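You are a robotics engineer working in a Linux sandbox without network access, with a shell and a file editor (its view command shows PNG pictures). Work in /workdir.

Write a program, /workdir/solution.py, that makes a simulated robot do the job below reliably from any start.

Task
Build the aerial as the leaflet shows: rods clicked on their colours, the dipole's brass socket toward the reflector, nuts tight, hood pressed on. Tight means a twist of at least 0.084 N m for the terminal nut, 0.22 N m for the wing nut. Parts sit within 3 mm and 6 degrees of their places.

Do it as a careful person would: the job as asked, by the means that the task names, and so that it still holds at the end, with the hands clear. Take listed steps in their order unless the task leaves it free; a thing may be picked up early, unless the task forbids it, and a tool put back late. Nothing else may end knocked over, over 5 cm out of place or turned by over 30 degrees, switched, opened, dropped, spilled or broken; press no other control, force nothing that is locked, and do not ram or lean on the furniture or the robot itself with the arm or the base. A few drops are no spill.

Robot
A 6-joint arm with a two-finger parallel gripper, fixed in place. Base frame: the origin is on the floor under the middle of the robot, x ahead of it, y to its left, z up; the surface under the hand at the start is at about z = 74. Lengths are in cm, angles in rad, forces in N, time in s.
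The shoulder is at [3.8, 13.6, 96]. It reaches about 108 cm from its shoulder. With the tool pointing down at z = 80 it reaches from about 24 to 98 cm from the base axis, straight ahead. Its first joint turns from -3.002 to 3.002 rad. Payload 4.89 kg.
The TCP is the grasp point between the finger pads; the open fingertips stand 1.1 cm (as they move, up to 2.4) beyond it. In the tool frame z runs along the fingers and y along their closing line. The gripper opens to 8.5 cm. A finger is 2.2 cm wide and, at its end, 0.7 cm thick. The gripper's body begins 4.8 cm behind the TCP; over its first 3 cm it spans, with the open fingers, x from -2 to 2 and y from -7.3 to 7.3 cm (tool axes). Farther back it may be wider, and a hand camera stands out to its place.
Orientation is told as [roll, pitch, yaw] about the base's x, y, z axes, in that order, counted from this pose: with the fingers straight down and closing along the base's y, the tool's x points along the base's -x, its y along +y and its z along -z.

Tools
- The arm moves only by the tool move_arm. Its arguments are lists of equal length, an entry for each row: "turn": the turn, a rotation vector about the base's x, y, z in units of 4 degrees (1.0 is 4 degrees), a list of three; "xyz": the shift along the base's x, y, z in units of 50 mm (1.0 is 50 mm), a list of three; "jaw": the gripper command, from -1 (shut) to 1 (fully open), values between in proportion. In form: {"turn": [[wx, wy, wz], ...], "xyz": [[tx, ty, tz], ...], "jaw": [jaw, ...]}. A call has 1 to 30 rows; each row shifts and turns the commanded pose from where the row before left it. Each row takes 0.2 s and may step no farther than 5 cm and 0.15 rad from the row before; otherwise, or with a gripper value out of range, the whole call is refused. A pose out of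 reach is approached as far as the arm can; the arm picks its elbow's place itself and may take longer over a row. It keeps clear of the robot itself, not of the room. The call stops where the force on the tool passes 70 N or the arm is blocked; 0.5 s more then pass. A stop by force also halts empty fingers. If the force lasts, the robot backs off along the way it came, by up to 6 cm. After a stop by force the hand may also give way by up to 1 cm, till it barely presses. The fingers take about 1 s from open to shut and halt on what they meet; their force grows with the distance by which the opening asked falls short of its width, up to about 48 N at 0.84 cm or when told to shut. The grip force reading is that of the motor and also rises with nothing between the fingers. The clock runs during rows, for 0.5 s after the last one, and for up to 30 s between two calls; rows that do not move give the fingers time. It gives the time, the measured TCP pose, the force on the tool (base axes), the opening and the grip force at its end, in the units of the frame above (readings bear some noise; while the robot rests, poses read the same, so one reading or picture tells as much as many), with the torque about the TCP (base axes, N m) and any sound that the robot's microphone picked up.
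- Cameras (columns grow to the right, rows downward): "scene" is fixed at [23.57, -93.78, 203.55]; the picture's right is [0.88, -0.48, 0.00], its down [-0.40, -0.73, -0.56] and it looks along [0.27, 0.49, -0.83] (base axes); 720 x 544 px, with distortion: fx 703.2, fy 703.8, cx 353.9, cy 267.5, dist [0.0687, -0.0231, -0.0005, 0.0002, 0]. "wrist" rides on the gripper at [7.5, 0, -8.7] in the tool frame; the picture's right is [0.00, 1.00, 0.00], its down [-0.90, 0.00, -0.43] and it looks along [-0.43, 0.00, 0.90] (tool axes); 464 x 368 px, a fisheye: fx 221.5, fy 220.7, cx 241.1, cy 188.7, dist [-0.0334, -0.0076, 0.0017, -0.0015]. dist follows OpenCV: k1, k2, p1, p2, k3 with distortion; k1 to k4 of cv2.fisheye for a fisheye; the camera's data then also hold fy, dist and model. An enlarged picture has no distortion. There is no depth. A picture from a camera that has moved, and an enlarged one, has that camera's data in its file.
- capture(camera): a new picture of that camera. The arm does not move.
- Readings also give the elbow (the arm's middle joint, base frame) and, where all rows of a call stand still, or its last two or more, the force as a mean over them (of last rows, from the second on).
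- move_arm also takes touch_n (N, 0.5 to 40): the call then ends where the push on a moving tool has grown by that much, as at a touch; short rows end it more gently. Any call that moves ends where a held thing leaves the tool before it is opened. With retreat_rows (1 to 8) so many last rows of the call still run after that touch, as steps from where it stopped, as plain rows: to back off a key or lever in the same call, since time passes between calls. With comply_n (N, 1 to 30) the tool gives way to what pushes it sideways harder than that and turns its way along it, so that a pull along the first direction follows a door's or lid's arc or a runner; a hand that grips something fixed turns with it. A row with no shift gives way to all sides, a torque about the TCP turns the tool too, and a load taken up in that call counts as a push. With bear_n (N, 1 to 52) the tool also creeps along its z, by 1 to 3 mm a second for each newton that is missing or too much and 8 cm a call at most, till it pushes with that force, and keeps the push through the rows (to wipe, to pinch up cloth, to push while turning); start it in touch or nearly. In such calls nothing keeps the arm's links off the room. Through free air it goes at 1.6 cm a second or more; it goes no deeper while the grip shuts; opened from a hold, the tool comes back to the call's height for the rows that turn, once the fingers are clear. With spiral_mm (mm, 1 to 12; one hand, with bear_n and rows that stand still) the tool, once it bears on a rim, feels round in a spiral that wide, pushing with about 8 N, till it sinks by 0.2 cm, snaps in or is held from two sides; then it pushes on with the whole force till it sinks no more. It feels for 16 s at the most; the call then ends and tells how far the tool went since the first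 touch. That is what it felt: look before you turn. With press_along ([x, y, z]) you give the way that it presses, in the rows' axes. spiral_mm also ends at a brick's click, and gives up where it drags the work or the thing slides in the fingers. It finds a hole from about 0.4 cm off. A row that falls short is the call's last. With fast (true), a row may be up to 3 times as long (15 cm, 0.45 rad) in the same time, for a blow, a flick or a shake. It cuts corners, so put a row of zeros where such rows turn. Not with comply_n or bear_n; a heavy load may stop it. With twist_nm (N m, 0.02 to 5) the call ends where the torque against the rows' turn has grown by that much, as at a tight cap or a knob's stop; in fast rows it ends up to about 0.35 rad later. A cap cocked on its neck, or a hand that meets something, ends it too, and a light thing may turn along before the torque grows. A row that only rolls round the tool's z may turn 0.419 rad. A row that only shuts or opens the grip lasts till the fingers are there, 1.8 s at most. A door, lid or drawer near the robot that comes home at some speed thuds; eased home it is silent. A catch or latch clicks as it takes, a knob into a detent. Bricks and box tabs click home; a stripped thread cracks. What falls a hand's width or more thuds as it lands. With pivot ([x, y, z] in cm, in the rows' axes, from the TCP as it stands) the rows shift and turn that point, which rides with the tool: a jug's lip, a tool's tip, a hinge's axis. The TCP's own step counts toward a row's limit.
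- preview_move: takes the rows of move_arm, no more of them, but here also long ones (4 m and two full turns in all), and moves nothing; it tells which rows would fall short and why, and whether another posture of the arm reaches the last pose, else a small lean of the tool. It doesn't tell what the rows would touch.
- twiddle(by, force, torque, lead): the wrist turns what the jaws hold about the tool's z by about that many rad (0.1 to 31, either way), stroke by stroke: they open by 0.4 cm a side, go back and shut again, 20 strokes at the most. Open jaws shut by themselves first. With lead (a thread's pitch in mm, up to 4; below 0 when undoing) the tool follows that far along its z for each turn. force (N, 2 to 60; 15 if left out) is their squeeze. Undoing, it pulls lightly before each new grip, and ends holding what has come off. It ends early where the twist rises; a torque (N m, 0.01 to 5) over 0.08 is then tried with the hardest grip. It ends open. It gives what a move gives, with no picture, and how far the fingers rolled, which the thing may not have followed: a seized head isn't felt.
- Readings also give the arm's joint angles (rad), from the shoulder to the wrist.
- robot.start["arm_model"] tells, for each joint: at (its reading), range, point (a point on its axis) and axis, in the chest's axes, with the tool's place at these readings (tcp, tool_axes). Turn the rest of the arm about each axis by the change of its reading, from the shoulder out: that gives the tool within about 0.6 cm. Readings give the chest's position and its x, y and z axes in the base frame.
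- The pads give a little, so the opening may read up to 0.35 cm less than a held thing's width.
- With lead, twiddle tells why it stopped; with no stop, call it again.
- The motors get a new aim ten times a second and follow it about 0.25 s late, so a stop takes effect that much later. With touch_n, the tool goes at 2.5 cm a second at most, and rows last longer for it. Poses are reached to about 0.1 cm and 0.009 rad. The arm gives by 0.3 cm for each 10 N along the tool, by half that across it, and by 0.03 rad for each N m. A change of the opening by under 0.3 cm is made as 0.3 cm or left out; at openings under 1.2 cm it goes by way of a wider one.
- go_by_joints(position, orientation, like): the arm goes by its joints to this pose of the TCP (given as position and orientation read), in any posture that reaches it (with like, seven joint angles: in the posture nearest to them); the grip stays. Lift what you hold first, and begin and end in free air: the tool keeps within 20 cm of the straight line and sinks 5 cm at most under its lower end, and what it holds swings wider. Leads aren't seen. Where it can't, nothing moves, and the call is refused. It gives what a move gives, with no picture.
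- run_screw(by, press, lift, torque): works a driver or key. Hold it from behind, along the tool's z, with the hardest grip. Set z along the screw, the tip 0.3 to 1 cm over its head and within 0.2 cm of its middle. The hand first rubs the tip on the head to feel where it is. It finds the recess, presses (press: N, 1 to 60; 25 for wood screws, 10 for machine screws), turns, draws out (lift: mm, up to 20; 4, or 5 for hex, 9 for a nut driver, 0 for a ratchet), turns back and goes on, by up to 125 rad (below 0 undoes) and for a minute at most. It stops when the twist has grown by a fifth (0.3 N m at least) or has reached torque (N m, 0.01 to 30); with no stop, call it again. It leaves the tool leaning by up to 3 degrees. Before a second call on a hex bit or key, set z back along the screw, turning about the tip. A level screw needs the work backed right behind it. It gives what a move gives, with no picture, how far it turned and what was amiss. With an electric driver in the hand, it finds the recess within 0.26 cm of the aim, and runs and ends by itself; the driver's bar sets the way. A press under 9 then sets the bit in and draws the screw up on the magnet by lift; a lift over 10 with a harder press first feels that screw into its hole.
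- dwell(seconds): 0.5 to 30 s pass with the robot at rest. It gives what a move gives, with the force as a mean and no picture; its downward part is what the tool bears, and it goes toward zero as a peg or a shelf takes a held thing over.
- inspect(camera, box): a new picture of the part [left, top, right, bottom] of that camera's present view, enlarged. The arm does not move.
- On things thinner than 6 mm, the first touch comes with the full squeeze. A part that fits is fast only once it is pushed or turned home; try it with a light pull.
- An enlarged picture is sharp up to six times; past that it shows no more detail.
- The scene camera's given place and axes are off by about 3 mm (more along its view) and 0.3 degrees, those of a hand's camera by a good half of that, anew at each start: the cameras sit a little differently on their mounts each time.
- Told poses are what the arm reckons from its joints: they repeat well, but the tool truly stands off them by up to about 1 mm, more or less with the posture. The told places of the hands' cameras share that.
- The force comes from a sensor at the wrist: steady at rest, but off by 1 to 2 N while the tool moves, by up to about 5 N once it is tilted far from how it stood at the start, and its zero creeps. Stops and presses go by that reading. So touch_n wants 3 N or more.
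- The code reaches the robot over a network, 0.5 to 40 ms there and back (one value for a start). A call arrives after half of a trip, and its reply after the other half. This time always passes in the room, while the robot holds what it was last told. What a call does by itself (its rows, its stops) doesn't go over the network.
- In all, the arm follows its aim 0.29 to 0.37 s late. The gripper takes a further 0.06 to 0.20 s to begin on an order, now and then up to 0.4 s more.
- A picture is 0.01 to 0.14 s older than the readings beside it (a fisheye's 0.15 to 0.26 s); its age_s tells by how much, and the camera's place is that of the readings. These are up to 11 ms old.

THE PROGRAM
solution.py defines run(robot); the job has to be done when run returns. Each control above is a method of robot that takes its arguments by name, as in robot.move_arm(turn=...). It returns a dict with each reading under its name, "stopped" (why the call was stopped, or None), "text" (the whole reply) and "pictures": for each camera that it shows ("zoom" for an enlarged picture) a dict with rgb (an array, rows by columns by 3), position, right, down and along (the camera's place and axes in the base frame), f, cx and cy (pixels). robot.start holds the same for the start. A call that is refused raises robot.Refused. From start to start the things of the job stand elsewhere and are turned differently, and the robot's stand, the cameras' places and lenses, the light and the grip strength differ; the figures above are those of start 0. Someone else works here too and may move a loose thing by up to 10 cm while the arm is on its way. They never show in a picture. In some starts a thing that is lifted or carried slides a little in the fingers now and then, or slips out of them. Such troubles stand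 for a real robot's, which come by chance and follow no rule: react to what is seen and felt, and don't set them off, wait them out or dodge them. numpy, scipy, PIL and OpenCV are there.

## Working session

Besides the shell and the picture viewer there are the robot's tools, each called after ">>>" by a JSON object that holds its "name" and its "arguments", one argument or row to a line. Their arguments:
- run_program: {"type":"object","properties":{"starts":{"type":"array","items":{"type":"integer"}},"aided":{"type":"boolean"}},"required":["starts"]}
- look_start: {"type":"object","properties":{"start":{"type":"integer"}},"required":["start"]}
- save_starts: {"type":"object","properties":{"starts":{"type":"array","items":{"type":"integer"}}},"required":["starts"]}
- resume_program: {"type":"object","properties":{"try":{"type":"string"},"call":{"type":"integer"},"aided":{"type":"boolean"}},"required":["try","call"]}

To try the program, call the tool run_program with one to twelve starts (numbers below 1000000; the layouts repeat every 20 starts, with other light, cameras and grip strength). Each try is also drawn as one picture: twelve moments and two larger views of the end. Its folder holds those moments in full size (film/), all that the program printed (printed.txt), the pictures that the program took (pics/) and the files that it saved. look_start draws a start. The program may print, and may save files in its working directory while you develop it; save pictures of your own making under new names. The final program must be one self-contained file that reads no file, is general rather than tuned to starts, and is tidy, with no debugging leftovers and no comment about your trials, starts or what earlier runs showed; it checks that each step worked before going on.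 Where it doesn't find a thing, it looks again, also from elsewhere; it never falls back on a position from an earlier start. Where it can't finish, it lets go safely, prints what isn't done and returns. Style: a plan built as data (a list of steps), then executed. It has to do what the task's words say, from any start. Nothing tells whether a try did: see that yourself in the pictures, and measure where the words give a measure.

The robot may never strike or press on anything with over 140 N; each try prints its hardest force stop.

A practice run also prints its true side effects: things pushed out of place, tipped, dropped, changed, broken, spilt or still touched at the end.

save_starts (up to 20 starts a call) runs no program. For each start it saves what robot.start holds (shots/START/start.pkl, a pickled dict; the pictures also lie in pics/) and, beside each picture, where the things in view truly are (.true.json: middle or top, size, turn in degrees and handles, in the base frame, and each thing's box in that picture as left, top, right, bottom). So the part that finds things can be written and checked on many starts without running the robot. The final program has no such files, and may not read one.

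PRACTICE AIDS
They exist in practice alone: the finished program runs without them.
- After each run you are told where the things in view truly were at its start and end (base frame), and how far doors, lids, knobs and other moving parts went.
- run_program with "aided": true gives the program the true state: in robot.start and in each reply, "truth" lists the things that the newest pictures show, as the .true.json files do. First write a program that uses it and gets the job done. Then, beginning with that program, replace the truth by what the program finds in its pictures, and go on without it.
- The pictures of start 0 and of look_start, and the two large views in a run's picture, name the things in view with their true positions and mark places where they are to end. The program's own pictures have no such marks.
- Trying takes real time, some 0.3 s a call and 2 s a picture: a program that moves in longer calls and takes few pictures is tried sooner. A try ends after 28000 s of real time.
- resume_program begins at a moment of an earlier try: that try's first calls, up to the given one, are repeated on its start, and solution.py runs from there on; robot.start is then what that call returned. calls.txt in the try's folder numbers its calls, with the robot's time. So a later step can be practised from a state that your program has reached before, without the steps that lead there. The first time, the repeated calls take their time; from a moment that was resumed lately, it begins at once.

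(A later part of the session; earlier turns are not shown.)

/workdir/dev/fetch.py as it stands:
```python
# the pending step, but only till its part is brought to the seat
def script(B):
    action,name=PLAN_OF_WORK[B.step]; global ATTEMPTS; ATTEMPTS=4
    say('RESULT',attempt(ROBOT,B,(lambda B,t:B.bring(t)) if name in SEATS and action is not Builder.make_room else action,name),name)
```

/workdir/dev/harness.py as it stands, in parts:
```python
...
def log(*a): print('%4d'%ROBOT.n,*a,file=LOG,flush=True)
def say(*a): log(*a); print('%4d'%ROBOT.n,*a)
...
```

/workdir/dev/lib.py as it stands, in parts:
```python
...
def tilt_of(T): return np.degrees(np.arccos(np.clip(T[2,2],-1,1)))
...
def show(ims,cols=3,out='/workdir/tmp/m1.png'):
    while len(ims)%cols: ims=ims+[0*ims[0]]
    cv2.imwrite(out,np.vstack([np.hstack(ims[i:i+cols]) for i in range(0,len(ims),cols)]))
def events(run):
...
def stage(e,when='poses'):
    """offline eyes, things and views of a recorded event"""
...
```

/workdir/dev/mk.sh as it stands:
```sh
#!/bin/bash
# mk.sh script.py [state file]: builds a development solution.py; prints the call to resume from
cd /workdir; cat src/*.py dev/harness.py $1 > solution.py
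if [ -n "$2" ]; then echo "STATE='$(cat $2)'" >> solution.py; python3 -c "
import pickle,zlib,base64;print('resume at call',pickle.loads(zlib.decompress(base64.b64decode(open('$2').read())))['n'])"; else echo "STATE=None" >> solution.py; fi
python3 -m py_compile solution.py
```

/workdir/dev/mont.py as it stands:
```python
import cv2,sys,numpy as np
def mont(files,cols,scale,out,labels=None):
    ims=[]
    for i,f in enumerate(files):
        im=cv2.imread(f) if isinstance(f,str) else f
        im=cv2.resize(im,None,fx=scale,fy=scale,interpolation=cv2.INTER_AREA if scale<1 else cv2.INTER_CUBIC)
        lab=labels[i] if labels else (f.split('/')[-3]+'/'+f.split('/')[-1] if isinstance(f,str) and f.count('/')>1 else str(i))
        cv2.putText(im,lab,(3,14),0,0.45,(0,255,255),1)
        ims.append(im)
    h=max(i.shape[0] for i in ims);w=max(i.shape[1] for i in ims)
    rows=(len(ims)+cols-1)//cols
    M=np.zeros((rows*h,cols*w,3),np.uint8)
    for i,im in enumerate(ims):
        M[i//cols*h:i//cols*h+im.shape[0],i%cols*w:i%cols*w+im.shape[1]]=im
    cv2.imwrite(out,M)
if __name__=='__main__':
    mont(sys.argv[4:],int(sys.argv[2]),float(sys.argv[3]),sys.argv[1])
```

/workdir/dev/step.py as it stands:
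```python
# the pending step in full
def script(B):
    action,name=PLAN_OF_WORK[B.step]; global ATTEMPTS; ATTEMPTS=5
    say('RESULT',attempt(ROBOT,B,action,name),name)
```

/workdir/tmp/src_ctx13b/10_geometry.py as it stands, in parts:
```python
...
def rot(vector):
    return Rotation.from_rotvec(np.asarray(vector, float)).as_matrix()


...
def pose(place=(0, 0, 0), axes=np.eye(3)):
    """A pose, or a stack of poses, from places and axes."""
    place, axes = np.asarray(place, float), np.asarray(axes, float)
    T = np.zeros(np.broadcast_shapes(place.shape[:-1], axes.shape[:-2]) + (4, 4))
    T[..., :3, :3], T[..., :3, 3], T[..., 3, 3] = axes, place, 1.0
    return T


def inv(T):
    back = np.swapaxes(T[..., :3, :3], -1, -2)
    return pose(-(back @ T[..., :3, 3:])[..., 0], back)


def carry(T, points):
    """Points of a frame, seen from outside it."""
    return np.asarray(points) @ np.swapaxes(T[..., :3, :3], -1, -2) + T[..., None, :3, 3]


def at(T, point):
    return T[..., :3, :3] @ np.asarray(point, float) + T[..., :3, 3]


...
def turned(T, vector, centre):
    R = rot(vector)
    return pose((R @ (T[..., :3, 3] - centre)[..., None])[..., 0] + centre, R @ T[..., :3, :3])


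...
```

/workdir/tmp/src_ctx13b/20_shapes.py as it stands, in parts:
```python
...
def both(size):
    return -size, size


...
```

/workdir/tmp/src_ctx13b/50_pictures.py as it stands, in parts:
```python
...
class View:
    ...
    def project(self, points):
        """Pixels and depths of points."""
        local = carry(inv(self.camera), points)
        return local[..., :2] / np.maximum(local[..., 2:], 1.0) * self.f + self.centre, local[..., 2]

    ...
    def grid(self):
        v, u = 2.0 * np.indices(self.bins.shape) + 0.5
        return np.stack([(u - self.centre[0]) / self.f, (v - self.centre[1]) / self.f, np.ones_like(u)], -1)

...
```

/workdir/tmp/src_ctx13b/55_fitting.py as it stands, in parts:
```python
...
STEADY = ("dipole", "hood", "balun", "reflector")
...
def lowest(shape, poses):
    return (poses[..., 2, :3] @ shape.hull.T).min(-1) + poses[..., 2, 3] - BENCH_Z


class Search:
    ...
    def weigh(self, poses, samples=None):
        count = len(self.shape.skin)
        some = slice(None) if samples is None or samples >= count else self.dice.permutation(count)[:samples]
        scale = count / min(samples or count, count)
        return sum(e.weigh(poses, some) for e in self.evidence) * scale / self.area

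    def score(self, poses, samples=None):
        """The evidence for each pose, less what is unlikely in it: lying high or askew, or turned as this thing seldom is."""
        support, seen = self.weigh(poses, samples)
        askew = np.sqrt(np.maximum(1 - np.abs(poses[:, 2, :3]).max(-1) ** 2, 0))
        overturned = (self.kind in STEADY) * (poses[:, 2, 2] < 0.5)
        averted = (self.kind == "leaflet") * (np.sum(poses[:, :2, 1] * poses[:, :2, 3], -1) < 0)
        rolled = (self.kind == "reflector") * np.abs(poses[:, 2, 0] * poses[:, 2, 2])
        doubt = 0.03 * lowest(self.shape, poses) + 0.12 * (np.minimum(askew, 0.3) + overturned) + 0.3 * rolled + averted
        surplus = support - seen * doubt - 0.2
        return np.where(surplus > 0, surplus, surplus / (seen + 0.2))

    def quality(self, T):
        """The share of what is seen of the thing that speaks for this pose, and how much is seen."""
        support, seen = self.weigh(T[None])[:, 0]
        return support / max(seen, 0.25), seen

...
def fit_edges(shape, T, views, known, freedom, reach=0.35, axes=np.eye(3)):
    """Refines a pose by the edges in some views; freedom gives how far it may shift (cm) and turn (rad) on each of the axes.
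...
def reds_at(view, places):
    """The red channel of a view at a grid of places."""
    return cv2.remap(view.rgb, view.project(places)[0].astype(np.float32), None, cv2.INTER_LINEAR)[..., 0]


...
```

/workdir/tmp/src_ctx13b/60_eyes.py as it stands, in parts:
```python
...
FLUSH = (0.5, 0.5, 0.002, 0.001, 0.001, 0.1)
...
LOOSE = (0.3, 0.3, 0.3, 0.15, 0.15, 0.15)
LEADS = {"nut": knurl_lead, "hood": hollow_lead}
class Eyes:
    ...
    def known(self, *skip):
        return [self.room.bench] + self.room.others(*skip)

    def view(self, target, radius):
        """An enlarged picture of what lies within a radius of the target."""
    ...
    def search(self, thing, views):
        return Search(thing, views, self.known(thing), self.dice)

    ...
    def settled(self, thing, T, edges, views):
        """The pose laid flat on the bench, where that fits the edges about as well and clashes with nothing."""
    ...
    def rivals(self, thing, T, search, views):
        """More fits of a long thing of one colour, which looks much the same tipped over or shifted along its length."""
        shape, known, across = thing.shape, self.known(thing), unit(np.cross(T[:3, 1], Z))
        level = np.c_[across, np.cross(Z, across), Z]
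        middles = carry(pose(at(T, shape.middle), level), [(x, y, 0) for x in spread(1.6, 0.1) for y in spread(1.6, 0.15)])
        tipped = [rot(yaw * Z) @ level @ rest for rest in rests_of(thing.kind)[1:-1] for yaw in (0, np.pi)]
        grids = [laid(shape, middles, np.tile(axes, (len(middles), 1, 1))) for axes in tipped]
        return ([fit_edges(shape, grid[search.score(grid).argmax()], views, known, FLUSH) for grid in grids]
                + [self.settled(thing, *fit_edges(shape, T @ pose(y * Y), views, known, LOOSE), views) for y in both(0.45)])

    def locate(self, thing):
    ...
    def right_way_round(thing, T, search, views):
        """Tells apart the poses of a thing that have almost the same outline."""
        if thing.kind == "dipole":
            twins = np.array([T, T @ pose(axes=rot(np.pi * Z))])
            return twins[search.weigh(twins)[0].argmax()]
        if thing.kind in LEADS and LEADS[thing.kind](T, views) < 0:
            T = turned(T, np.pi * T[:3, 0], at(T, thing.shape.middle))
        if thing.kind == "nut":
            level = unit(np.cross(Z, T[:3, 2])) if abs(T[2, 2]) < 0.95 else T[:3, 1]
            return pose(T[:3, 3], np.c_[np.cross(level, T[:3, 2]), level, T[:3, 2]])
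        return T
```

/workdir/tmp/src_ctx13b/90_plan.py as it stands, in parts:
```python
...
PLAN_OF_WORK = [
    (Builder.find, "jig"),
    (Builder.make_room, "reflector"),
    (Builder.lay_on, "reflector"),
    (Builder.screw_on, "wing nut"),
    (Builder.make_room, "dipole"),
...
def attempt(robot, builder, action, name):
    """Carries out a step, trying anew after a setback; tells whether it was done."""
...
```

```bash
cd /workdir; cat dev/t43.py; cat dev/lib.py; sed -n '/^def reflector/,/^def /p' src/20_shapes.py; grep -n "reflector" src/20_shapes.py src/60_eyes.py src/65_planning.py src/50_pictures.py
```

```text
exec(open('/workdir/dev/lib.py').read())
ims=[]
for a in sys.argv[1:]:
    run,n=a.split(':'); e=[e for e in events('runs/'+run) if e['n']==int(n)][0]
    E,TH,V=stage(e,'poses'); t=TH[e['name']]; wide,close=V[::2],V[1::2]; before=t.middle(); tr=true_of(e,t,t.pose); print(a,t.name,before.round(2),tr and tr['centre'],'wide q',np.round(E.search(t,wide).quality(t.pose),2))
    views=close+wide if t.shape.radius>4 else close; S=E.search(t,views)
    T=S.run(lambda p:np.linalg.norm(p-before,axis=-1)<3+.3*t.shape.radius,[t.pose],4000); print('  search',at(T,t.shape.middle).round(2),round(tilt_of(T)),np.round(S.quality(T),2))
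    T,ed=fit_edges(t.shape,T,views,E.known(t),LOOSE); print('  edges',at(T,t.shape.middle).round(2),round(tilt_of(T)),np.round(S.quality(T),2),ed)
    T,ed=E.settled(t,T,ed,views); print('  settled',at(T,t.shape.middle).round(2),round(tilt_of(T)),np.round(S.quality(T),2),ed); t.pose=T
    ims+=[draw(v,[t]) for v in close]
show(ims,3)
import os; os.environ["OMP_NUM_THREADS"]=os.environ["OPENBLAS_NUM_THREADS"]="1"
import glob,pickle,json,time,sys,os
sys.path.insert(0,'/workdir/dev')
exec(''.join(open(f).read()+'\n\n' for f in sorted(glob.glob('/workdir/src/*.py'))))
from mont import mont
import meas
def loadset(run):
    d=pickle.load(open(run+'/meta.pkl','rb')); F=sorted(glob.glob(run+'/pics/*zoom.png'),key=lambda f:int(os.path.basename(f).split('_')[0]))
    d['views']=[View(meas.load(f),m['tool'],m['opening']) for f,m in zip(F,d['meta'])]
    for v,m in zip(d['views'],d['meta']): v.tag=m['tag']
    px=np.concatenate([v.small.reshape(-1,3)[::7] for v in d['views'] if v.tag=='survey' or v.tag[0]=='wide']).astype(float)
    L=np.log(px+4); a=L[:,1]-L[:,0]; b=L[:,1]-L[:,2]; m=(a>.22)&(b>-.02)&(a+2*b>.4)&(a<.7)
    d['gains']=BENCH_GREEN/np.median(px[m],0)
    for v in d['views']: v.adjust(pose(),d['gains'])
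    return d
def draw(v,things,scale=1,known=()):
    im=cv2.resize(v.rgb[...,::-1].copy(),None,fx=scale,fy=scale,interpolation=cv2.INTER_CUBIC)
    im=(255*(im/255.)**.75).astype(np.uint8)
    for t in things:
        if t.pose is None: continue
        dep=v.expect([k for k in list(things)+list(known) if k is not t and k.pose is not None])[0].ravel()
        P,n,w=contour(t.shape,t.pose,v,dep)
        for p,ww in zip(v.project(P)[0],w): cv2.circle(im,tuple(int(x) for x in (p+.5)*scale-.5+.5),1 if scale>1 else 0,(255,0,255) if ww>.3 else (255,255,0),-1)
    return im
NAMES={'reflector bar':'reflector','balun board':'balun','wing nut':'wing nut','folded dipole':'dipole','terminal nut':'nut','weather hood':'hood','narrow board':'board','short batten':'short batten','long batten':'long batten','leaflet':'leaflet'}
def kind_of(t):
    if t['name']=='director rod': return {round(l,1):c+' rod' for c,l in ROD_LENGTHS.items()}[t['size'][1]]
    return NAMES.get(t['name'])
def tilt_of(T): return np.degrees(np.arccos(np.clip(T[2,2],-1,1)))
ORDER=['jig','leaflet','board','long batten','short batten','dipole']+[c+' rod' for c in ROD_LENGTHS]+['reflector','hood','balun','nut','nut','wing nut']
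def surveyed(run,quiet=True):
    d=loadset(run); V=[v for v in d['views'] if v.tag=='survey']; n=int(run.split('start')[1])%20
    B=Thing('bench'); B.pose=bench_in([pickle.load(open(f'/workdir/shots/{n}/start.pkl','rb'))['pictures']['scene']]+[v.picture for v in V])
    dice=np.random.default_rng(0); known=[B]
    allowed=lambda P:(BENCH_HALF-np.abs(carry(inv(B.pose),P)[...,:2])).min(-1)>0
    for k in ORDER:
        t0=time.time(); th=Thing(k); S=Search(th,V,known,dice); T=S.run(allowed)
        if T is None: print(k,'none'); continue
        th.pose=T; q=S.quality(T); known.append(th)
        tr=sorted([t for t in d['truth'] if kind_of(t)==k],key=lambda t:np.linalg.norm(t['centre']-th.middle())); th.truth=tr[0] if tr else None
        bad=tr and (np.linalg.norm(th.middle()-tr[0]['centre'])>.7+(k=='leaflet') or abs(tilt_of(T)-tr[0]['tilt'])>15)
        if bad or not quiet: print('%-13s q %.2f seen %.1f tilt %3.0f lift %.1f t %.1f'%(k,*q,tilt_of(T),lowest(th.shape,T),time.time()-t0),(th.middle()-tr[0]['centre']).round(1) if tr else th.middle().round(1),tr[0]['tilt'] if tr else '')
    d['known']=known; return d
def fitted(run):
    d=loadset(run); f=pickle.load(open(run+'/fit.pkl','rb')); d['known']=[]; d['C']=f['C']
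    for k,T,tr in f['known']:
        th=Thing(k); th.pose=T; th.truth=tr; d['known'].append(th)
    for v in d['views']: v.adjust(f['C'],d['gains'])
    return d
def asmeas(v): return dict(position=v.eye,right=v.camera[:3,0],down=v.camera[:3,1],along=v.camera[:3,2],f=v.f,cx=v.centre[0],cy=v.centre[1],bgr=v.rgb[...,::-1].copy())
def closeups(d,name,which='tight',k=0):
    i=[i for i,t in enumerate(d['parts']) if kind_of(t)==name][k]
    return [v for v in d['views'] if v.tag==(which,i)],d['parts'][i]
def load2(run):
    d=pickle.load(open(run+'/meta2.pkl','rb')); F=sorted(glob.glob(run+'/pics/*zoom.png'),key=lambda f:int(os.path.basename(f).split('_')[0]))
    d['views']=[View(meas.load(f),m['tool'],m['opening']) for f,m in zip(F,d['meta'])]
    for v,m in zip(d['views'],d['meta']): v.tag=m['tag']; v.adjust(d['C'],d['gains'])
    d['B']=Thing('bench'); d['B'].pose=d['bench']; d['things']={}
    for n,T in d['poses'].items():
        th=Thing(n,'nut' if n.startswith('nut') else n); th.pose=T; d['things'][n]=th
    return d
def truth_of(d,th,T=None):
    T=th.pose if T is None else T
    tr=[t for t in d['truth'] if kind_of(t)==th.kind]
    if not tr or T is None: return None
    return min(tr,key=lambda t:np.linalg.norm(t['centre']-at(T,th.shape.middle)))
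def offline_eyes(d):
    room=Room(None,{n:Thing(n,'nut' if n.startswith('nut') else n) for n in d['poses']}); room.bench.pose=d['bench']
    E=Eyes.__new__(Eyes); E.room=room; E.dice=np.random.default_rng(1); E.gains=d['gains']; E.correction=d['C']; return E
def offline_room(run):
    d=pickle.load(open(run+'/meta2.pkl','rb')); G=pickle.load(open(run+'/gt.pkl','rb'))
    st=pickle.load(open('/workdir/shots/%d/start.pkl'%(int(run.split('start')[1])%20),'rb'))
    N={'nut 1':'first nut','nut 2':'second nut'}
    room=Room(Linkage(st),{N.get(n,n):Thing(N.get(n,n),'nut' if n in N else n) for n in G}); room.bench.pose=d['bench']
    for n,T in G.items(): room.things[N.get(n,n)].pose=T
    return room
def lean(T): return np.degrees(np.arccos(-T[2,2].clip(-1,1)))
def state_room(path):
    import zlib,base64
    d=pickle.loads(zlib.decompress(base64.b64decode(open(path).read()))); T={n:Thing(n,t['kind']) for n,t in d['th'].items()}
    for n,t in d['th'].items(): T[n].__dict__.update({k:v for k,v in t.items() if k!='shape'})
    L=Linkage(pickle.load(open('/workdir/shots/0/start.pkl','rb'))); room=Room(L,T); room.bench.pose=d['bench']; return room
def zooms(run):
    F=sorted(glob.glob(run+'/pics/*zoom.png'),key=lambda f:int(f.split('/')[-1].split('_')[0]))
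    return dict(zip([int(l.split()[0]) for l in open(run+'/calls.txt') if l.split()[-1]=='inspect'][-len(F):],F))
def state_of(path):
    import zlib,base64
    return pickle.loads(zlib.decompress(base64.b64decode(open(path).read())))
def replay(run,state):
    """offline Eyes of a saved state, and a function that gives the views of a range of calls"""
    d=state_of(run+'/state_%s.txt'%state if '/' not in state else state); room=state_room(run+'/state_%s.txt'%state if '/' not in state else state)
    E=Eyes.__new__(Eyes); E.__dict__.update(d['e'],room=room); D=zooms(run)
    def views(a,b=None,opening=8.53):
        out=[]
        for n in D:
            if a<=n<=(b or a):
                p=meas.load(D[n]); v=View(p,camera_of(p)@inv(E.mount),opening); v.adjust(E.correction,E.gains); v.n=n; out.append(v)
        return out
    return E,room.things,views
def show(ims,cols=3,out='/workdir/tmp/m1.png'):
    while len(ims)%cols: ims=ims+[0*ims[0]]
    cv2.imwrite(out,np.vstack([np.hstack(ims[i:i+cols]) for i in range(0,len(ims),cols)]))
def events(run):
    out=[]
    with open(run+'/events.pkl','rb') as f:
        while True:
            try: out.append(pickle.load(f))
            except EOFError: break
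    D=zooms(run)
    for e in out: e['files']=[D.get(n) for n,_,_ in e['shots']]; e['n']=e['shots'][0][0] if e['shots'] else -1; e['run']=run
    return out
LINK=Linkage(pickle.load(open('/workdir/shots/0/start.pkl','rb')))
def stage(e,when='poses'):
    """offline eyes, things and views of a recorded event"""
    TH={n:Thing(n,'nut' if n in('first nut','second nut') else n) for n in e[when]}
    for n,t in TH.items(): t.pose=e[when][n]; t.built=n in e['built']
    room=Room(LINK,TH); room.bench.pose=e['bench']
    E=Eyes.__new__(Eyes); E.room=room; E.dice=np.random.default_rng(1); E.gains=e['gains']; E.correction=e['C']; V=[]
    for f,(n,tool,op) in zip(e['files'],e['shots']):
        v=View(meas.load(f),tool,op); v.adjust(e['C'],e['gains']); v.n=n; V.append(v)
    return E,TH,V
def true_of(e,t,T):
    c=[x for x in e['truth'] if 'size' in x and kind_of(x)==t.kind]
    return min(c,key=lambda x:np.linalg.norm(at(T,t.shape.middle)-x['centre'])) if c else None
src/20_shapes.py:210:    "reflector": Shape([box("metal", both(0.9), both(12.0), (0, 0.8), 0.06)] + saddle("metal", 1.8),
src/20_shapes.py:224:SEATS = {"reflector": (STUD_X, 0, BOOM_TOP), "wing nut": (STUD_X, 0, 6.8), "dipole": (0, 0, BOOM_TOP), "balun": (0, 0, 8.0),
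src/60_eyes.py:262:        fits += self.rivals(thing, T, search, views) if thing.kind in ("reflector", "dipole") else []
src/65_planning.py:31:        "reflector": flat_pinch(X, both(0.9), both(11.8), (0.05, 0.75)) + flat_pinch(Z, both(0.85), both(11.8), (0, 0.8), 0.3)
src/65_planning.py:147:    """The axes with which a thing may be let go on the bench. The wing nut and the reflector may be left to tip into a rest."""
src/65_planning.py:149:               "reflector": np.outer([0, 0.48, -0.48, np.pi / 2, -np.pi / 2, np.pi], Y)}
```

```bash
cd /workdir; sed -n '/^def saddle/,/^$/p' src/20_shapes.py; sed -n 208,213p src/20_shapes.py; grep -n "LEADS" src/*.py; cat > dev/t76.py <<'P'
exec(open('/workdir/dev/lib.py').read())
def rough(T,views):
    out=[]
    for v in views:
        eye=at(inv(T),v.eye); z=0.8*(eye[2]>0.4)
        P=np.array([np.c_[np.full(61,x),np.linspace(-3,3,61),np.full(61,z)] for x in (-.6,-.5,.5,.6)])
        s=np.log(reds_at(v,carry(T,P))+20.); d=np.abs(s[:,2:]-s[:,:-2])
        out.append(np.sort(d,axis=1)[:,-6:].mean(1).reshape(2,2).mean(1).min())
    return np.array(out)
for run in sorted(glob.glob('/workdir/runs/0[5-7]*')):
    if not os.path.exists(run+'/events.pkl'): continue
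    try: EV=events(run)
    except Exception as x: continue
    for e in EV:
        if e['name']!='reflector' or e['what'] not in('study','still_there') or not e['result'] or None in e['files']: continue
        E,TH,V=stage(e,'after'); t=TH['reflector']; T=t.pose
        if e['what']=='still_there':
            if abs(T[2,3]-80)>.2: continue
            print(run[-14:],e['n'],'SEAT rough',rough(T,V).round(2),flush=True); continue
        wide,close=V[::2],V[1::2]; views=close+wide; S=E.search(t,views); k=E.known(t)
        F=turned(T,np.pi*T[:3,1],at(T,.4*Z)); r=[]
        for P in (T,F):
            P,ed=fit_edges(t.shape,P,views,k,LOOSE); r+=[S.quality(P)[0],ed,lowest(t.shape,P)]
        print(run[-14:],e['n'],'tilt %3d'%tilt_of(T),np.round(r,2),'lead %.2f'%(r[0]+r[1]-r[3]-r[4]),'rough',rough(T,close).round(2),flush=True)
P
timeout 560 python3 dev/t76.py > tmp/t76.txt; grep -v SEAT tmp/t76.txt | cut -c2-; grep SEAT tmp/t76.txt | awk '{printf "%s ", $5} END {print ""}'
```

```text
def saddle(colour, length):
    """The two legs with which a part straddles the boom."""
    return [box(colour, both(length / 2), (s * 0.78, s * 1.26), (-1.2, 0), 0.12) for s in both(1)]

    "leaflet": Shape([box("paper", both(21.0), both(0.15), (0, 29.7), frame=pose((0, -9.6, 0), rot(-0.47 * X))),
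                      box("paper", both(21.0), (-9.6, 9.6), (0, 0.2))], spacing=3.0),
    "reflector": Shape([box("metal", both(0.9), both(12.0), (0, 0.8), 0.06)] + saddle("metal", 1.8),
                       [rim((0, 0, 0.8), 0.38)], spacing=0.7),
    "wing nut": Shape([tube("metal", (0, 0, 0), (0, 0, 0.8), 0.69)]
                      + [box("metal", both(0.57), both(0.18), both(0.6), 0.06, pose((s * 1.13, 0, 0.96), rot(s * 0.22 * Y)))
src/60_eyes.py:56:LEADS = {"nut": knurl_lead, "hood": hollow_lead}
src/60_eyes.py:326:        if thing.kind in LEADS and LEADS[thing.kind](T, views) < 0:
/050_start101 100 tilt   0 [ 0.87  0.82 -0.02  0.86  0.72  1.16] lead 0.10 rough [0.02 0.02 0.04]
/050_start101 121 tilt   0 [ 0.86  0.84 -0.06  0.85  0.73  1.11] lead 0.13 rough [0.02 0.03 0.03]
/050_start101 158 tilt   0 [ 0.86  0.74 -0.09  0.84  0.64  1.09] lead 0.12 rough [0.02 0.03 0.04]
/050_start102 137 tilt   0 [0.87 0.78 0.02 0.84 0.67 1.19] lead 0.14 rough [0.01 0.02 0.03]
/050_start103 140 tilt   0 [0.8  0.8  0.03 0.8  0.69 1.22] lead 0.11 rough [0.02 0.04 0.03]
/050_start103 177 tilt   0 [ 0.27  0.5  -0.08  0.26  0.48  1.09] lead 0.04 rough [0.02 0.04 0.03]
/050_start103 193 tilt   0 [ 0.35  0.52 -0.06  0.35  0.5   1.11] lead 0.02 rough [0.02 0.04 0.03]
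/050_start103 209 tilt   7 [ 0.27  0.51 -0.1   0.27  0.5   1.07] lead 0.01 rough [0.03 0.04 0.02]
/050_start103 225 tilt   7 [ 0.13  0.5  -0.15  0.12  0.5   1.04] lead 0.02 rough [0.02 0.04 0.03]
/050_start103 261 tilt 179 [ 0.89  0.77 -0.1   0.89  0.78 -1.27] lead 0.00 rough [0.53 0.37 0.41]
/050_start103 292 tilt   0 [ 0.12  0.47 -0.23  0.16  0.46  0.93] lead -0.03 rough [0.04 0.05 0.04]
/050_start103 308 tilt   1 [ 0.14  0.46 -0.19  0.14  0.44  0.96] lead 0.02 rough [0.03 0.05 0.04]
/050_start103 322 tilt   1 [ 0.17  0.49 -0.2   0.2   0.47  0.96] lead -0.01 rough [0.03 0.04 0.04]
/050_start104 143 tilt   0 [ 0.91  0.73 -0.03  0.89  0.63  1.17] lead 0.12 rough [0.02 0.03 0.03]
/050_start104 181 tilt   0 [ 0.91  0.73 -0.03  0.88  0.64  1.16] lead 0.11 rough [0.02 0.03 0.03]
/050_start105 93 tilt   0 [0.63 0.69 0.59 0.62 0.65 1.78] lead 0.06 rough [0.15 0.09 0.1 ]
/050_start107 137 tilt   1 [0.88 0.87 0.6  0.86 0.74 1.78] lead 0.15 rough [0.01 0.03 0.04]
/054_start103 149 tilt   0 [0.81 0.77 0.06 0.79 0.68 1.26] lead 0.11 rough [0.02 0.04 0.03]
/054_start103 186 tilt 179 [ 0.88  0.8  -0.1   0.88  0.79 -1.17] lead 0.01 rough [0.49 0.42 0.45]
/054_start103 207 tilt  90 [ 0.92  0.79 -0.02  0.81  0.74 -0.02] lead 0.16 rough [1.2  0.2  0.13]
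/054_start103 228 tilt  89 [ 0.91  0.81 -0.03  0.78  0.71  0.  ] lead 0.22 rough [1.11 1.04 0.2 ]
/054_start103 250 tilt  90 [ 0.87  0.71 -0.05  0.76  0.64 -0.06] lead 0.18 rough [1.16 0.07 0.08]
/054_start103 272 tilt  89 [ 0.91  0.82 -0.04  0.78  0.75 -0.03] lead 0.20 rough [0.1  1.03 1.57]
/054_start103 294 tilt  90 [ 0.86  0.76 -0.06  0.76  0.7  -0.06] lead 0.16 rough [1.23 0.1  0.1 ]
/054_start103 317 tilt  89 [ 0.92  0.8  -0.09  0.79  0.69 -0.06] lead 0.24 rough [1.28 0.98 0.25]
/054_start103 340 tilt  89 [0.91 0.76 0.04 0.79 0.69 0.04] lead 0.19 rough [1.07 0.12 0.08]
/054_start103 361 tilt  90 [ 0.88  0.69 -0.02  0.75  0.64 -0.03] lead 0.19 rough [1.18 0.1  0.09]
/054_start103 383 tilt  90 [ 0.89  0.78 -0.09  0.78  0.74 -0.1 ] lead 0.15 rough [0.1  0.1  0.21]
/054_start103 406 tilt  90 [ 0.91  0.84 -0.07  0.78  0.76 -0.06] lead 0.22 rough [0.08 1.06 1.5 ]
/054_start103 428 tilt  89 [ 0.88  0.74 -0.07  0.75  0.65 -0.05] lead 0.21 rough [0.21 0.92 0.85]
/054_start103 450 tilt  90 [ 0.87  0.81 -0.04  0.76  0.74 -0.04] lead 0.18 rough [1.14 0.1  0.08]
/054_start103 471 tilt  89 [ 0.86  0.8  -0.07  0.76  0.71 -0.04] lead 0.19 rough [0.16 1.   0.84]
/054_start103 495 tilt  90 [ 0.92  0.76 -0.05  0.79  0.7  -0.05] lead 0.19 rough [0.13 1.21 1.41]
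/054_start103 519 tilt  89 [0.91 0.78 0.01 0.79 0.73 0.  ] lead 0.18 rough [0.08 0.09 0.7 ]
/054_start103 541 tilt  90 [ 0.88  0.79 -0.06  0.77  0.74 -0.06] lead 0.16 rough [0.19 0.11 0.12]
/054_start103 562 tilt  89 [ 0.86  0.73 -0.05  0.74  0.64 -0.03] lead 0.21 rough [0.18 0.94 0.86]
/054_start103 584 tilt  89 [ 0.91  0.81 -0.02  0.78  0.71 -0.04] lead 0.23 rough [1.49 0.98 0.11]
/054_start103 606 tilt  89 [ 0.84  0.62 -0.06  0.72  0.59 -0.03] lead 0.15 rough [0.08 0.08 1.37]
/054_start103 628 tilt  90 [ 0.87  0.77 -0.1   0.77  0.72 -0.1 ] lead 0.14 rough [0.11 0.1  0.93]
/054_start103 650 tilt  89 [ 0.86  0.8  -0.07  0.76  0.72 -0.07] lead 0.18 rough [0.17 0.96 0.8 ]
/054_start103 674 tilt  89 [ 0.88  0.78 -0.09  0.75  0.7  -0.05] lead 0.21 rough [0.23 1.06 0.9 ]
/054_start103 695 tilt  89 [ 0.92  0.76 -0.04  0.8   0.65 -0.02] lead 0.23 rough [0.12 1.13 1.5 ]
/054_start103 718 tilt  90 [ 0.91  0.75 -0.02  0.78  0.7   0.  ] lead 0.17 rough [0.09 0.09 0.69]
/054_start103 740 tilt  90 [ 0.88  0.82 -0.07  0.77  0.78 -0.06] lead 0.16 rough [0.21 0.11 0.11]
/054_start103 762 tilt  89 [ 0.87  0.68 -0.04  0.75  0.6  -0.01] lead 0.20 rough [0.16 1.   0.82]
/054_start103 784 tilt  89 [ 0.92  0.8  -0.03  0.79  0.74 -0.02] lead 0.18 rough [1.43 1.04 0.11]
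/054_start103 805 tilt  90 [ 0.87  0.69 -0.04  0.76  0.64 -0.05] lead 0.16 rough [0.1  0.09 1.14]
/054_start103 827 tilt  90 [ 0.87  0.76 -0.03  0.76  0.7  -0.05] lead 0.17 rough [0.09 0.11 1.17]
/054_start103 874 tilt  95 [ 0.78  0.77 -0.09  0.7   0.67 -0.1 ] lead 0.18 rough [0.82 0.24 0.64]
/054_start103 896 tilt  89 [ 0.89  0.84 -0.09  0.76  0.74 -0.07] lead 0.23 rough [0.89 1.05 0.3 ]
/054_start103 918 tilt  89 [0.91 0.79 0.04 0.79 0.7  0.04] lead 0.21 rough [0.14 1.18 1.48]
/054_start103 942 tilt  89 [0.91 0.74 0.03 0.78 0.7  0.04] lead 0.17 rough [0.1  0.09 0.82]
/054_start103 964 tilt  90 [ 0.89  0.78 -0.05  0.78  0.73 -0.05] lead 0.16 rough [0.31 0.1  0.12]
/054_start103 985 tilt  89 [ 0.86  0.73 -0.07  0.75  0.65 -0.04] lead 0.19 rough [0.22 0.97 0.86]
/054_start103 1007 tilt  89 [ 0.92  0.83 -0.05  0.79  0.76 -0.05] lead 0.19 rough [1.51 1.01 0.09]
/054_start103 1028 tilt  90 [ 0.89  0.69 -0.03  0.76  0.64 -0.03] lead 0.17 rough [0.11 0.09 1.14]
/054_start103 1050 tilt  90 [ 0.87  0.78 -0.05  0.75  0.72 -0.05] lead 0.18 rough [0.1  0.13 1.12]
/054_start103 1072 tilt  89 [ 0.86  0.8  -0.08  0.77  0.71 -0.06] lead 0.18 rough [0.17 1.04 0.83]
/054_start103 1095 tilt  89 [ 0.87  0.81 -0.09  0.73  0.7  -0.04] lead 0.25 rough [0.33 1.12 0.7 ]
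/054_start103 1117 tilt  89 [ 0.92  0.83 -0.02  0.78  0.76 -0.03] lead 0.21 rough [0.16 1.17 1.47]
/054_start107 146 tilt   0 [0.87 0.87 0.61 0.84 0.74 1.78] lead 0.16 rough [0.04 0.04 0.01]
/054_start107 183 tilt  32 [ 0.8   0.82 -0.    0.76  0.66 -0.06] lead 0.20 rough [0.01 0.04 0.01]
/054_start108 124 tilt   0 [ 0.9   0.82 -0.01  0.88  0.71  1.18] lead 0.14 rough [0.02 0.03 0.03]
/054_start109 118 tilt   0 [0.84 0.79 0.   0.81 0.67 1.19] lead 0.15 rough [0.03 0.03 0.03]
/054_start110 125 tilt   0 [ 0.88  0.74 -0.03  0.86  0.63  1.14] lead 0.13 rough [0.02 0.03 0.03]
/054_start112 118 tilt   0 [ 0.87  0.74 -0.01  0.85  0.64  1.17] lead 0.12 rough [0.02 0.03 0.04]
/054_start112 155 tilt 179 [ 0.84  0.74 -0.05  0.84  0.73 -1.24] lead 0.01 rough [0.27 0.53 0.37]
/054_start112 178 tilt  89 [ 0.88  0.76 -0.16  0.8   0.67 -0.08] lead 0.18 rough [0.97 0.99 1.12]
/061_start103 214 tilt  89 [0.91 0.84 0.03 0.8  0.77 0.03] lead 0.18 rough [0.14 0.17 1.28]
/061_start103 247 tilt 179 [ 0.84  0.8  -0.08  0.84  0.78 -1.28] lead 0.01 rough [0.85 0.38 0.25]
/061_start103 270 tilt  90 [ 0.89  0.75 -0.03  0.77  0.7  -0.04] lead 0.18 rough [1.2  0.09 0.15]
/061_start103 301 tilt 179 [ 0.86  0.71 -0.09  0.86  0.71 -1.27] lead 0.01 rough [0.34 0.62 0.37]
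/061_start103 323 tilt  89 [ 0.88  0.73 -0.1   0.75  0.65 -0.07] lead 0.21 rough [0.84 1.   0.2 ]
/061_start103 354 tilt   0 [ 0.86  0.77 -0.08  0.85  0.66  1.12] lead 0.12 rough [0.03 0.05 0.04]
062_start1000 124 tilt   0 [ 0.88  0.77 -0.04  0.85  0.66  1.16] lead 0.13 rough [0.01 0.02 0.03]
062_start1001 102 tilt   0 [0.87 0.76 0.   0.86 0.67 1.16] lead 0.09 rough [0.02 0.02 0.03]
062_start1001 123 tilt   0 [ 0.86  0.76 -0.02  0.85  0.65  1.15] lead 0.12 rough [0.02 0.02 0.03]
062_start1002 165 tilt   0 [ 0.87  0.81 -0.01  0.85  0.7   1.17] lead 0.14 rough [0.02 0.03 0.04]
062_start1003 176 tilt   0 [ 0.43  0.77 -0.01  0.42  0.67  1.18] lead 0.11 rough [0.02 0.04 0.03]
062_start1004 125 tilt   0 [ 0.9   0.74 -0.06  0.88  0.64  1.12] lead 0.12 rough [0.02 0.03 0.04]
062_start1005 102 tilt   0 [0.66 0.77 0.6  0.64 0.65 1.77] lead 0.14 rough [0.15 0.07 0.09]
065_start1006 145 tilt   9 [ 0.9   0.84 -0.    0.88  0.7  -0.  ] lead 0.16 rough [0.   0.03 0.02]
065_start1007 146 tilt   1 [0.83 0.8  0.62 0.82 0.7  1.81] lead 0.11 rough [0.02 0.04 0.03]
065_start1007 185 tilt  89 [ 0.65  0.77 -0.06  0.6   0.69 -0.06] lead 0.13 rough [0.11 1.52 1.  ]
065_start1007 208 tilt   0 [ 0.84  0.78 -0.04  0.82  0.69  1.13] lead 0.12 rough [0.03 0.02 0.02]
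065_start1008 125 tilt   0 [ 0.9   0.86 -0.    0.88  0.73  1.2 ] lead 0.15 rough [0.02 0.04 0.04]
065_start1009 124 tilt   0 [0.85 0.71 0.   0.82 0.61 1.19] lead 0.13 rough [0.03 0.04 0.03]
065_start1010 125 tilt   0 [0.9  0.83 0.   0.87 0.72 1.17] lead 0.14 rough [0.01 0.02 0.02]
065_start1011 125 tilt   0 [ 0.86  0.8  -0.01  0.83  0.67  1.17] lead 0.16 rough [0.01 0.02 0.03]
066_start1012 123 tilt   0 [ 0.87  0.75 -0.04  0.84  0.66  1.15] lead 0.11 rough [0.03 0.05 0.04]
066_start1012 160 tilt   0 [ 0.86  0.78 -0.09  0.83  0.67  1.09] lead 0.14 rough [0.04 0.04 0.03]
066_start1013 146 tilt   8 [ 0.92  0.87 -0.01  0.89  0.73  0.02] lead 0.17 rough [0.02 0.04 0.04]
066_start1013 167 tilt   0 [0.91 0.79 0.03 0.88 0.68 1.19] lead 0.14 rough [0.01 0.02 0.02]
066_start1014 102 tilt   8 [ 0.86  0.69 -0.02  0.85  0.58 -0.02] lead 0.13 rough [0.02 0.04 0.03]
066_start1014 124 tilt   0 [ 0.87  0.75 -0.01  0.85  0.66  1.17] lead 0.12 rough [0.03 0.03 0.02]
066_start1015 122 tilt   0 [0.76 0.83 0.   0.73 0.7  1.2 ] lead 0.15 rough [0.02 0.06 0.04]
066_start1016 125 tilt 179 [ 0.81  0.76 -0.13  0.81  0.75 -1.31] lead 0.01 rough [0.6  0.43 0.57]
066_start1016 146 tilt 179 [ 0.83  0.73  0.01  0.82  0.75 -1.18] lead -0.01 rough [0.75 0.44 0.51]
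066_start1016 168 tilt  89 [ 0.89  0.71 -0.11  0.76  0.64 -0.06] lead 0.20 rough [1.   0.86 1.04]
066_start1016 192 tilt   0 [0.84 0.81 0.   0.82 0.7  1.19] lead 0.14 rough [0.03 0.02 0.02]
066_start1017 125 tilt   0 [ 0.85  0.78 -0.02  0.84  0.69  1.16] lead 0.10 rough [0.02 0.04 0.03]
068_start1000 140 tilt   0 [ 0.89  0.74 -0.    0.86  0.64  1.2 ] lead 0.13 rough [0.01 0.02 0.03]
068_start1001 127 tilt   0 [0.87 0.76 0.   0.86 0.65 1.15] lead 0.13 rough [0.03 0.02 0.03]
068_start1002 208 tilt   0 [ 0.89  0.81 -0.02  0.86  0.7   1.17] lead 0.14 rough [0.02 0.03 0.04]
068_start1003 173 tilt   0 [0.41 0.75 0.01 0.4  0.65 1.19] lead 0.10 rough [0.02 0.04 0.03]
069_start1000 147 tilt   0 [ 0.89  0.76 -0.05  0.87  0.65  1.14] lead 0.13 rough [0.01 0.02 0.03]
069_start1002 161 tilt   0 [ 0.88  0.78 -0.03  0.86  0.66  1.16] lead 0.14 rough [0.02 0.03 0.04]
069_start1004 145 tilt   0 [ 0.91  0.69 -0.08  0.88  0.62  1.12] lead 0.08 rough [0.02 0.03 0.05]
069_start1005 124 tilt   0 [0.68 0.77 0.57 0.65 0.64 1.71] lead 0.15 rough [0.1  0.07 0.15]
072_start1029 124 tilt   0 [ 0.83  0.69 -0.01  0.81  0.58  1.17] lead 0.13 rough [0.04 0.04 0.05]
077_start1002 170 tilt   0 [0.88 0.81 0.01 0.85 0.69 1.2 ] lead 0.15 rough [0.02 0.03 0.04]
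077_start1002 200 tilt   0 [0.89 0.84 0.05 0.86 0.73 1.23] lead 0.14 rough [0.04 0.04 0.02]
077_start1004 125 tilt   0 [ 0.9   0.75 -0.03  0.88  0.65  1.16] lead 0.12 rough [0.02 0.03 0.05]
077_start1004 154 tilt   0 [ 0.9   0.71 -0.06  0.88  0.61  1.13] lead 0.12 rough [0.03 0.04 0.04]
077_start1009 125 tilt   0 [ 0.85  0.71 -0.01  0.83  0.61  1.17] lead 0.12 rough [0.03 0.04 0.03]
077_start1009 155 tilt   0 [ 0.84  0.74 -0.04  0.83  0.65  1.15] lead 0.10 rough [0.03 0.04 0.03]
077_start1013 147 tilt   8 [ 0.92  0.82 -0.01  0.89  0.7   0.  ] lead 0.15 rough [0.02 0.05 0.04]
077_start1013 170 tilt   0 [ 0.9   0.8  -0.02  0.89  0.7   1.16] lead 0.11 rough [0.02 0.03 0.02]
077_start1013 199 tilt   0 [0.88 0.85 0.02 0.87 0.75 1.2 ] lead 0.10 rough [0.02 0.03 0.02]
079_start1030 125 tilt   0 [ 0.9   0.69 -0.07  0.88  0.6   1.11] lead 0.11 rough [0.02 0.04 0.04]
079_start1030 163 tilt  18 [0.77 0.62 0.03 0.78 0.66 0.06] lead -0.04 rough [0.57 0.52 0.65]
079_start1031 126 tilt   0 [ 0.9   0.74 -0.02  0.88  0.64  1.16] lead 0.13 rough [0.01 0.01 0.02]
079_start1032 125 tilt   0 [0.89 0.79 0.03 0.87 0.67 1.23] lead 0.15 rough [0.01 0.03 0.03]
079_start1033 146 tilt   7 [0.88 0.88 0.04 0.85 0.74 0.07] lead 0.17 rough [0.02 0.05 0.06]
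079_start1033 168 tilt   0 [ 0.88  0.84 -0.02  0.85  0.72  1.16] lead 0.15 rough [0.06 0.05 0.02]
079_start1034 102 tilt   8 [ 0.86  0.8  -0.04  0.85  0.67 -0.04] lead 0.15 rough [0.01 0.04 0.03]
079_start1034 141 tilt  17 [0.78 0.76 0.02 0.75 0.64 0.01] lead 0.15 rough [0.03 0.02 0.02]
079_start1035 124 tilt   0 [0.76 0.72 0.03 0.74 0.61 1.21] lead 0.12 rough [0.03 0.06 0.04]
[0.7] [0.04] [0.69] [0.05] [0.75] [0.76] [0.03] [0.65] [0.61] [0.88] [0.69] [0.65] [0.04] [0.05] [0.72] [0.05] [0.03] [0.65] [0.05] [0.66] [0.6] [0.62] [0.59] [0.63] [0.04] [0.03] [0.04] [0.05] [0.66] [0.03] [0.04] [0.05] [0.67] [0.04] [0.39] [0.04] [0.71] [0.67] [0.38] [0.69] [0.66] [1.02] [0.65] [0.61] [0.07] [0.03] [0.04] 
```

```bash
cd /workdir; cat > dev/t77.py <<'P'
exec(open('/workdir/dev/lib.py').read())
ims=[]
for run in sorted(glob.glob('/workdir/runs/079*'))+sorted(glob.glob('/workdir/runs/077*'))[:2]:
    for e in events(run):
        if e['name']!='reflector' or e['what']!='still_there' or abs(e['after']['reflector'][2,3]-80)>.2: continue
        E,TH,V=stage(e,'after'); T=TH['reflector'].pose; v=V[0]; im=v.rgb[...,::-1].copy()
        P=np.array([np.c_[np.full(61,x),np.linspace(-3,3,61),np.full(61,.8)] for x in (-.55,.55)])
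        for p in v.project(carry(T,P))[0].reshape(-1,2): cv2.circle(im,(int(p[0]),int(p[1])),1,(255,0,255),-1)
        ims.append(cv2.resize(im,None,fx=.66,fy=.66))
show(ims[:8],4)
P
timeout 200 python3 dev/t77.py
```

```text
(no output)
```

View /workdir/tmp/m1.png

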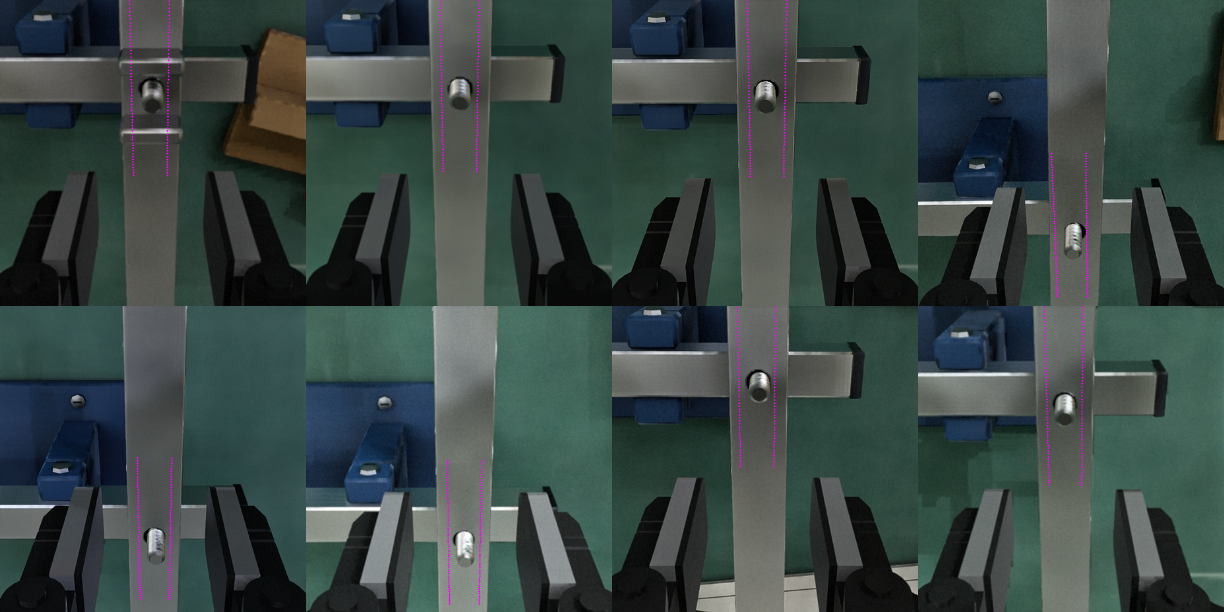

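```bash
cd /workdir; sed -n 48,58p src/60_eyes.py; cat > tmp/e1.py <<'P'
import sys; sys.path.insert(0,'/workdir/dev'); from ed import *
sub('''    return cv2.remap(view.rgb, view.project(places)[0].astype(np.float32), None, cv2.INTER_LINEAR)[..., 0]
''','''    pixels = view.project(places)[0].astype(np.float32)
    return cv2.remap(view.rgb, pixels, None, cv2.INTER_LINEAR, borderMode=cv2.BORDER_REPLICATE)[..., 0]
''')
s=open('src/55_fitting.py').read().rstrip('\n')+'''


def plain_lead(T, views):
    """How much plainer the upturned top of a reflector looks than its underside would, with the legs standing across it."""
    strips = np.array([np.linspace((x, -2.5, 0.8), (x, 2.5, 0.8), 51) for x in both(0.55)])
    shades = np.log([reds_at(view, carry(T, strips)) + 20.0 for view in views])
    ridges = np.sort(np.abs(shades[..., 2:] - shades[..., :-2]))[..., -6:].mean(-1).min()
    return (0.15 - ridges) * (T[2, 2] > 0.7)


def overturned(thing, T):
    """A pose turned over about the middle of the thing's main body."""
    return turned(T, np.pi * T[:3, 0], at(T, 0.4 * Z if thing.kind == "reflector" else thing.shape.middle))
'''
open('src/55_fitting.py','w').write(s)
sub('''LEADS = {"nut": knurl_lead, "hood": hollow_lead}''','''LEADS = {"nut": knurl_lead, "hood": hollow_lead, "reflector": plain_lead}''')
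sub('''            T = turned(T, np.pi * T[:3, 0], at(T, thing.shape.middle))
''','''            T = overturned(thing, T)
''')
sub('''        overturned = (self.kind in STEADY) * (poses[:, 2, 2] < 0.5)''','''        toppled = (self.kind in STEADY) * (poses[:, 2, 2] < 0.5)''')
sub('''(np.minimum(askew, 0.3) + overturned)''','''(np.minimum(askew, 0.3) + toppled)''')
sub('''        return ([fit_edges(shape, grid[search.score(grid).argmax()], views, known, FLUSH) for grid in grids]
                + [self.settled(thing, *fit_edges(shape, T @ pose(y * Y), views, known, LOOSE), views) for y in both(0.45)])
''','''        loose = [T @ pose(y * Y) for y in both(0.45)] + [overturned(thing, T)] * (thing.kind == "reflector")
        return ([fit_edges(shape, grid[search.score(grid).argmax()], views, known, FLUSH) for grid in grids]
                + [self.settled(thing, *fit_edges(shape, near, views, known, LOOSE), views) for near in loose])
''')
sub('''which looks much the same tipped over or shifted along its length.''','''which looks much the same turned over or shifted along its length.''')
P
python3 tmp/e1.py; cat > dev/t78.py <<'P'
# margins of the which-way-round decisions over all recorded studies
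exec(open('/workdir/dev/lib.py').read())
import collections
M=collections.defaultdict(list)
for run in sorted(glob.glob('/workdir/runs/0[5-9]*')):
    if not os.path.exists(run+'/events.pkl'): continue
    for e in events(run):
        if e['what']!='study' or not e['result'] or None in e['files'] or e['name'] not in('reflector','dipole','hood','first nut','second nut'): continue
        E,TH,V=stage(e,'after'); t=TH[e['name']]; T=t.pose; wide,close=V[::2],V[1::2]; tag=(run[-14:].strip('/'),e['n'],round(tilt_of(T)))
        if t.kind=='dipole':
            w=E.search(t,close+wide).weigh(np.array([T,T@pose(axes=rot(np.pi*Z))]))[0]; M['dipole'].append((round(w[0]-w[1],3),tag))
        elif t.kind=='reflector':
            if T[2,2]>.7: M['reflector'].append((round(plain_lead(T,close),3),tag))
            elif T[2,2]<-.7: M['reflector over'].append((round(-plain_lead(overturned(t,T),close),3),tag))
        else: M[t.kind+(' upright' if T[2,2]>.7 else ' other')].append((round(LEADS[t.kind](T,close),3),tag))
for k,v in M.items():
    v.sort(); print(k,len(v),'median',v[len(v)//2][0],'lowest',[(float(a),*b) for a,b in v[:5]])
P
timeout 570 python3 dev/t78.py
```

```text
FOUND = 0.2
LEVEL = (0.5, 0.5, 0.005, 0.001, 0.001, 0.05)
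FLUSH = (0.5, 0.5, 0.002, 0.001, 0.001, 0.1)
NUDGED = (0.1, 0.1, 0.005, 0.003, 0.003, 0.01)
PINCHED = (0.02, 0.05, 0.002, 0.0005, 0.002, 0.0005)
SIDEWAYS = (0.03, 0.3, 0.001, 0.0001, 0.0001, 0.0001)
SLID = (0.1, 0.05, 0.1, 0.0005, 0.05, 0.0005)
LOOSE = (0.3, 0.3, 0.3, 0.15, 0.15, 0.15)
LEADS = {"nut": knurl_lead, "hood": hollow_lead}


nut other 248 median 1.31 lowest [(0.027, '069_start1005', 1193, 149), (0.212, '069_start1005', 1102, 109), (0.797, '079_start1035', 508, 90), (0.812, 's/050_start102', 478, 90), (0.835, '062_start1001', 62, 90)]
reflector 74 median 0.13 lowest [(-0.368, '079_start1030', 163, 18), (0.075, '062_start1005', 102, 0), (0.079, '069_start1005', 124, 0), (0.088, 's/050_start105', 93, 1), (0.116, '072_start1029', 124, 0)]
dipole 70 median 0.206 lowest [(0.037, 's/054_start107', 630, 0), (0.059, 's/060_start107', 637, 0), (0.07, 's/060_start107', 649, 150), (0.099, 's/054_start107', 642, 180), (0.107, '066_start1014', 257, 50)]
nut upright 90 median 2.232 lowest [(0.076, '065_start1009', 499, 1), (0.924, '068_start1001', 451, 0), (0.992, '070_start1005', 668, 0), (1.337, '068_start1003', 442, 0), (1.47, '068_start1003', 431, 0)]
hood upright 39 median 0.551 lowest [(0.332, '066_start1014', 574, 12), (0.334, '079_start1034', 556, 10), (0.504, '062_start1005', 519, 0), (0.504, '065_start1006', 567, 0), (0.513, '077_start1009', 760, 0)]
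hood other 1 median 0.352 lowest [(0.352, 's/050_start101', 826, 90)]
reflector over 7 median 0.226 lowest [(0.061, 's/061_start103', 301, 180), (0.093, 's/061_start103', 247, 180), (0.131, 's/054_start112', 155, 180), (0.226, 's/050_start103', 261, 180), (0.254, 's/054_start103', 186, 180)]
```

```bash
cd /workdir; cat dev/at.py; timeout 100 python3 dev/at.py runs/079_start1030 170 dev/step.py
```

```text
# at.py run call [script]: builds a dev solution that goes on from the end of the recorded study nearest to that call
exec(open('/workdir/dev/lib.py').read())
import zlib,base64,subprocess
run,n='runs/'+sys.argv[1],int(sys.argv[2])
e=[e for e in events(run) if e['what'] in('study','survey') and e['shots'] and e['shots'][0][0]<=n<=e['shots'][-1][0]+1][0]
calls={int(l.split()[0]):l.split()[-1] for l in open(run+'/calls.txt')}; k=e['shots'][-1][0]
while calls[k]!='move_arm': k-=1
d=max((d for d in map(state_of,glob.glob(run+'/state_*.txt')) if d['n']<=k),key=lambda d:(d['n'],d['own']['step']))
for name,t in d['th'].items(): t.update(pose=e['after'][name],built=name in e['built'],missed=[])
d['a'].update(tool=e['tool'],aim=e['tool'],trust=0,jaw=1.0,load=None,opening=8.53); d['n']=k
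open('tmp/state.txt','wb').write(base64.b64encode(zlib.compress(pickle.dumps(d))))
subprocess.run(['dev/mk.sh',sys.argv[3] if len(sys.argv)>3 else 'dev/fetch.py','tmp/state.txt'])Traceback (most recent call last):
  File "/workdir/dev/at.py", line 5, in <module>
    e=[e for e in events(run) if e['what'] in('study','survey') and e['shots'] and e['shots'][0][0]<=n<=e['shots'][-1][0]+1][0]
                  ~~~~~~^^^^^
  File "<string>", line 105, in events
FileNotFoundError: [Errno 2] No such file or directory: 'runs/runs/079_start1030/events.pkl'
```

```bash
cd /workdir; cat > dev/steps.py <<'P'
# the pending step and the next one in full
def script(B):
    for action,name in PLAN_OF_WORK[B.step:B.step+2]: say('RESULT',attempt(ROBOT,B,action,name),name)
P
timeout 100 python3 dev/at.py 079_start1030 170 dev/steps.py
```

```text
resume at call 168
```

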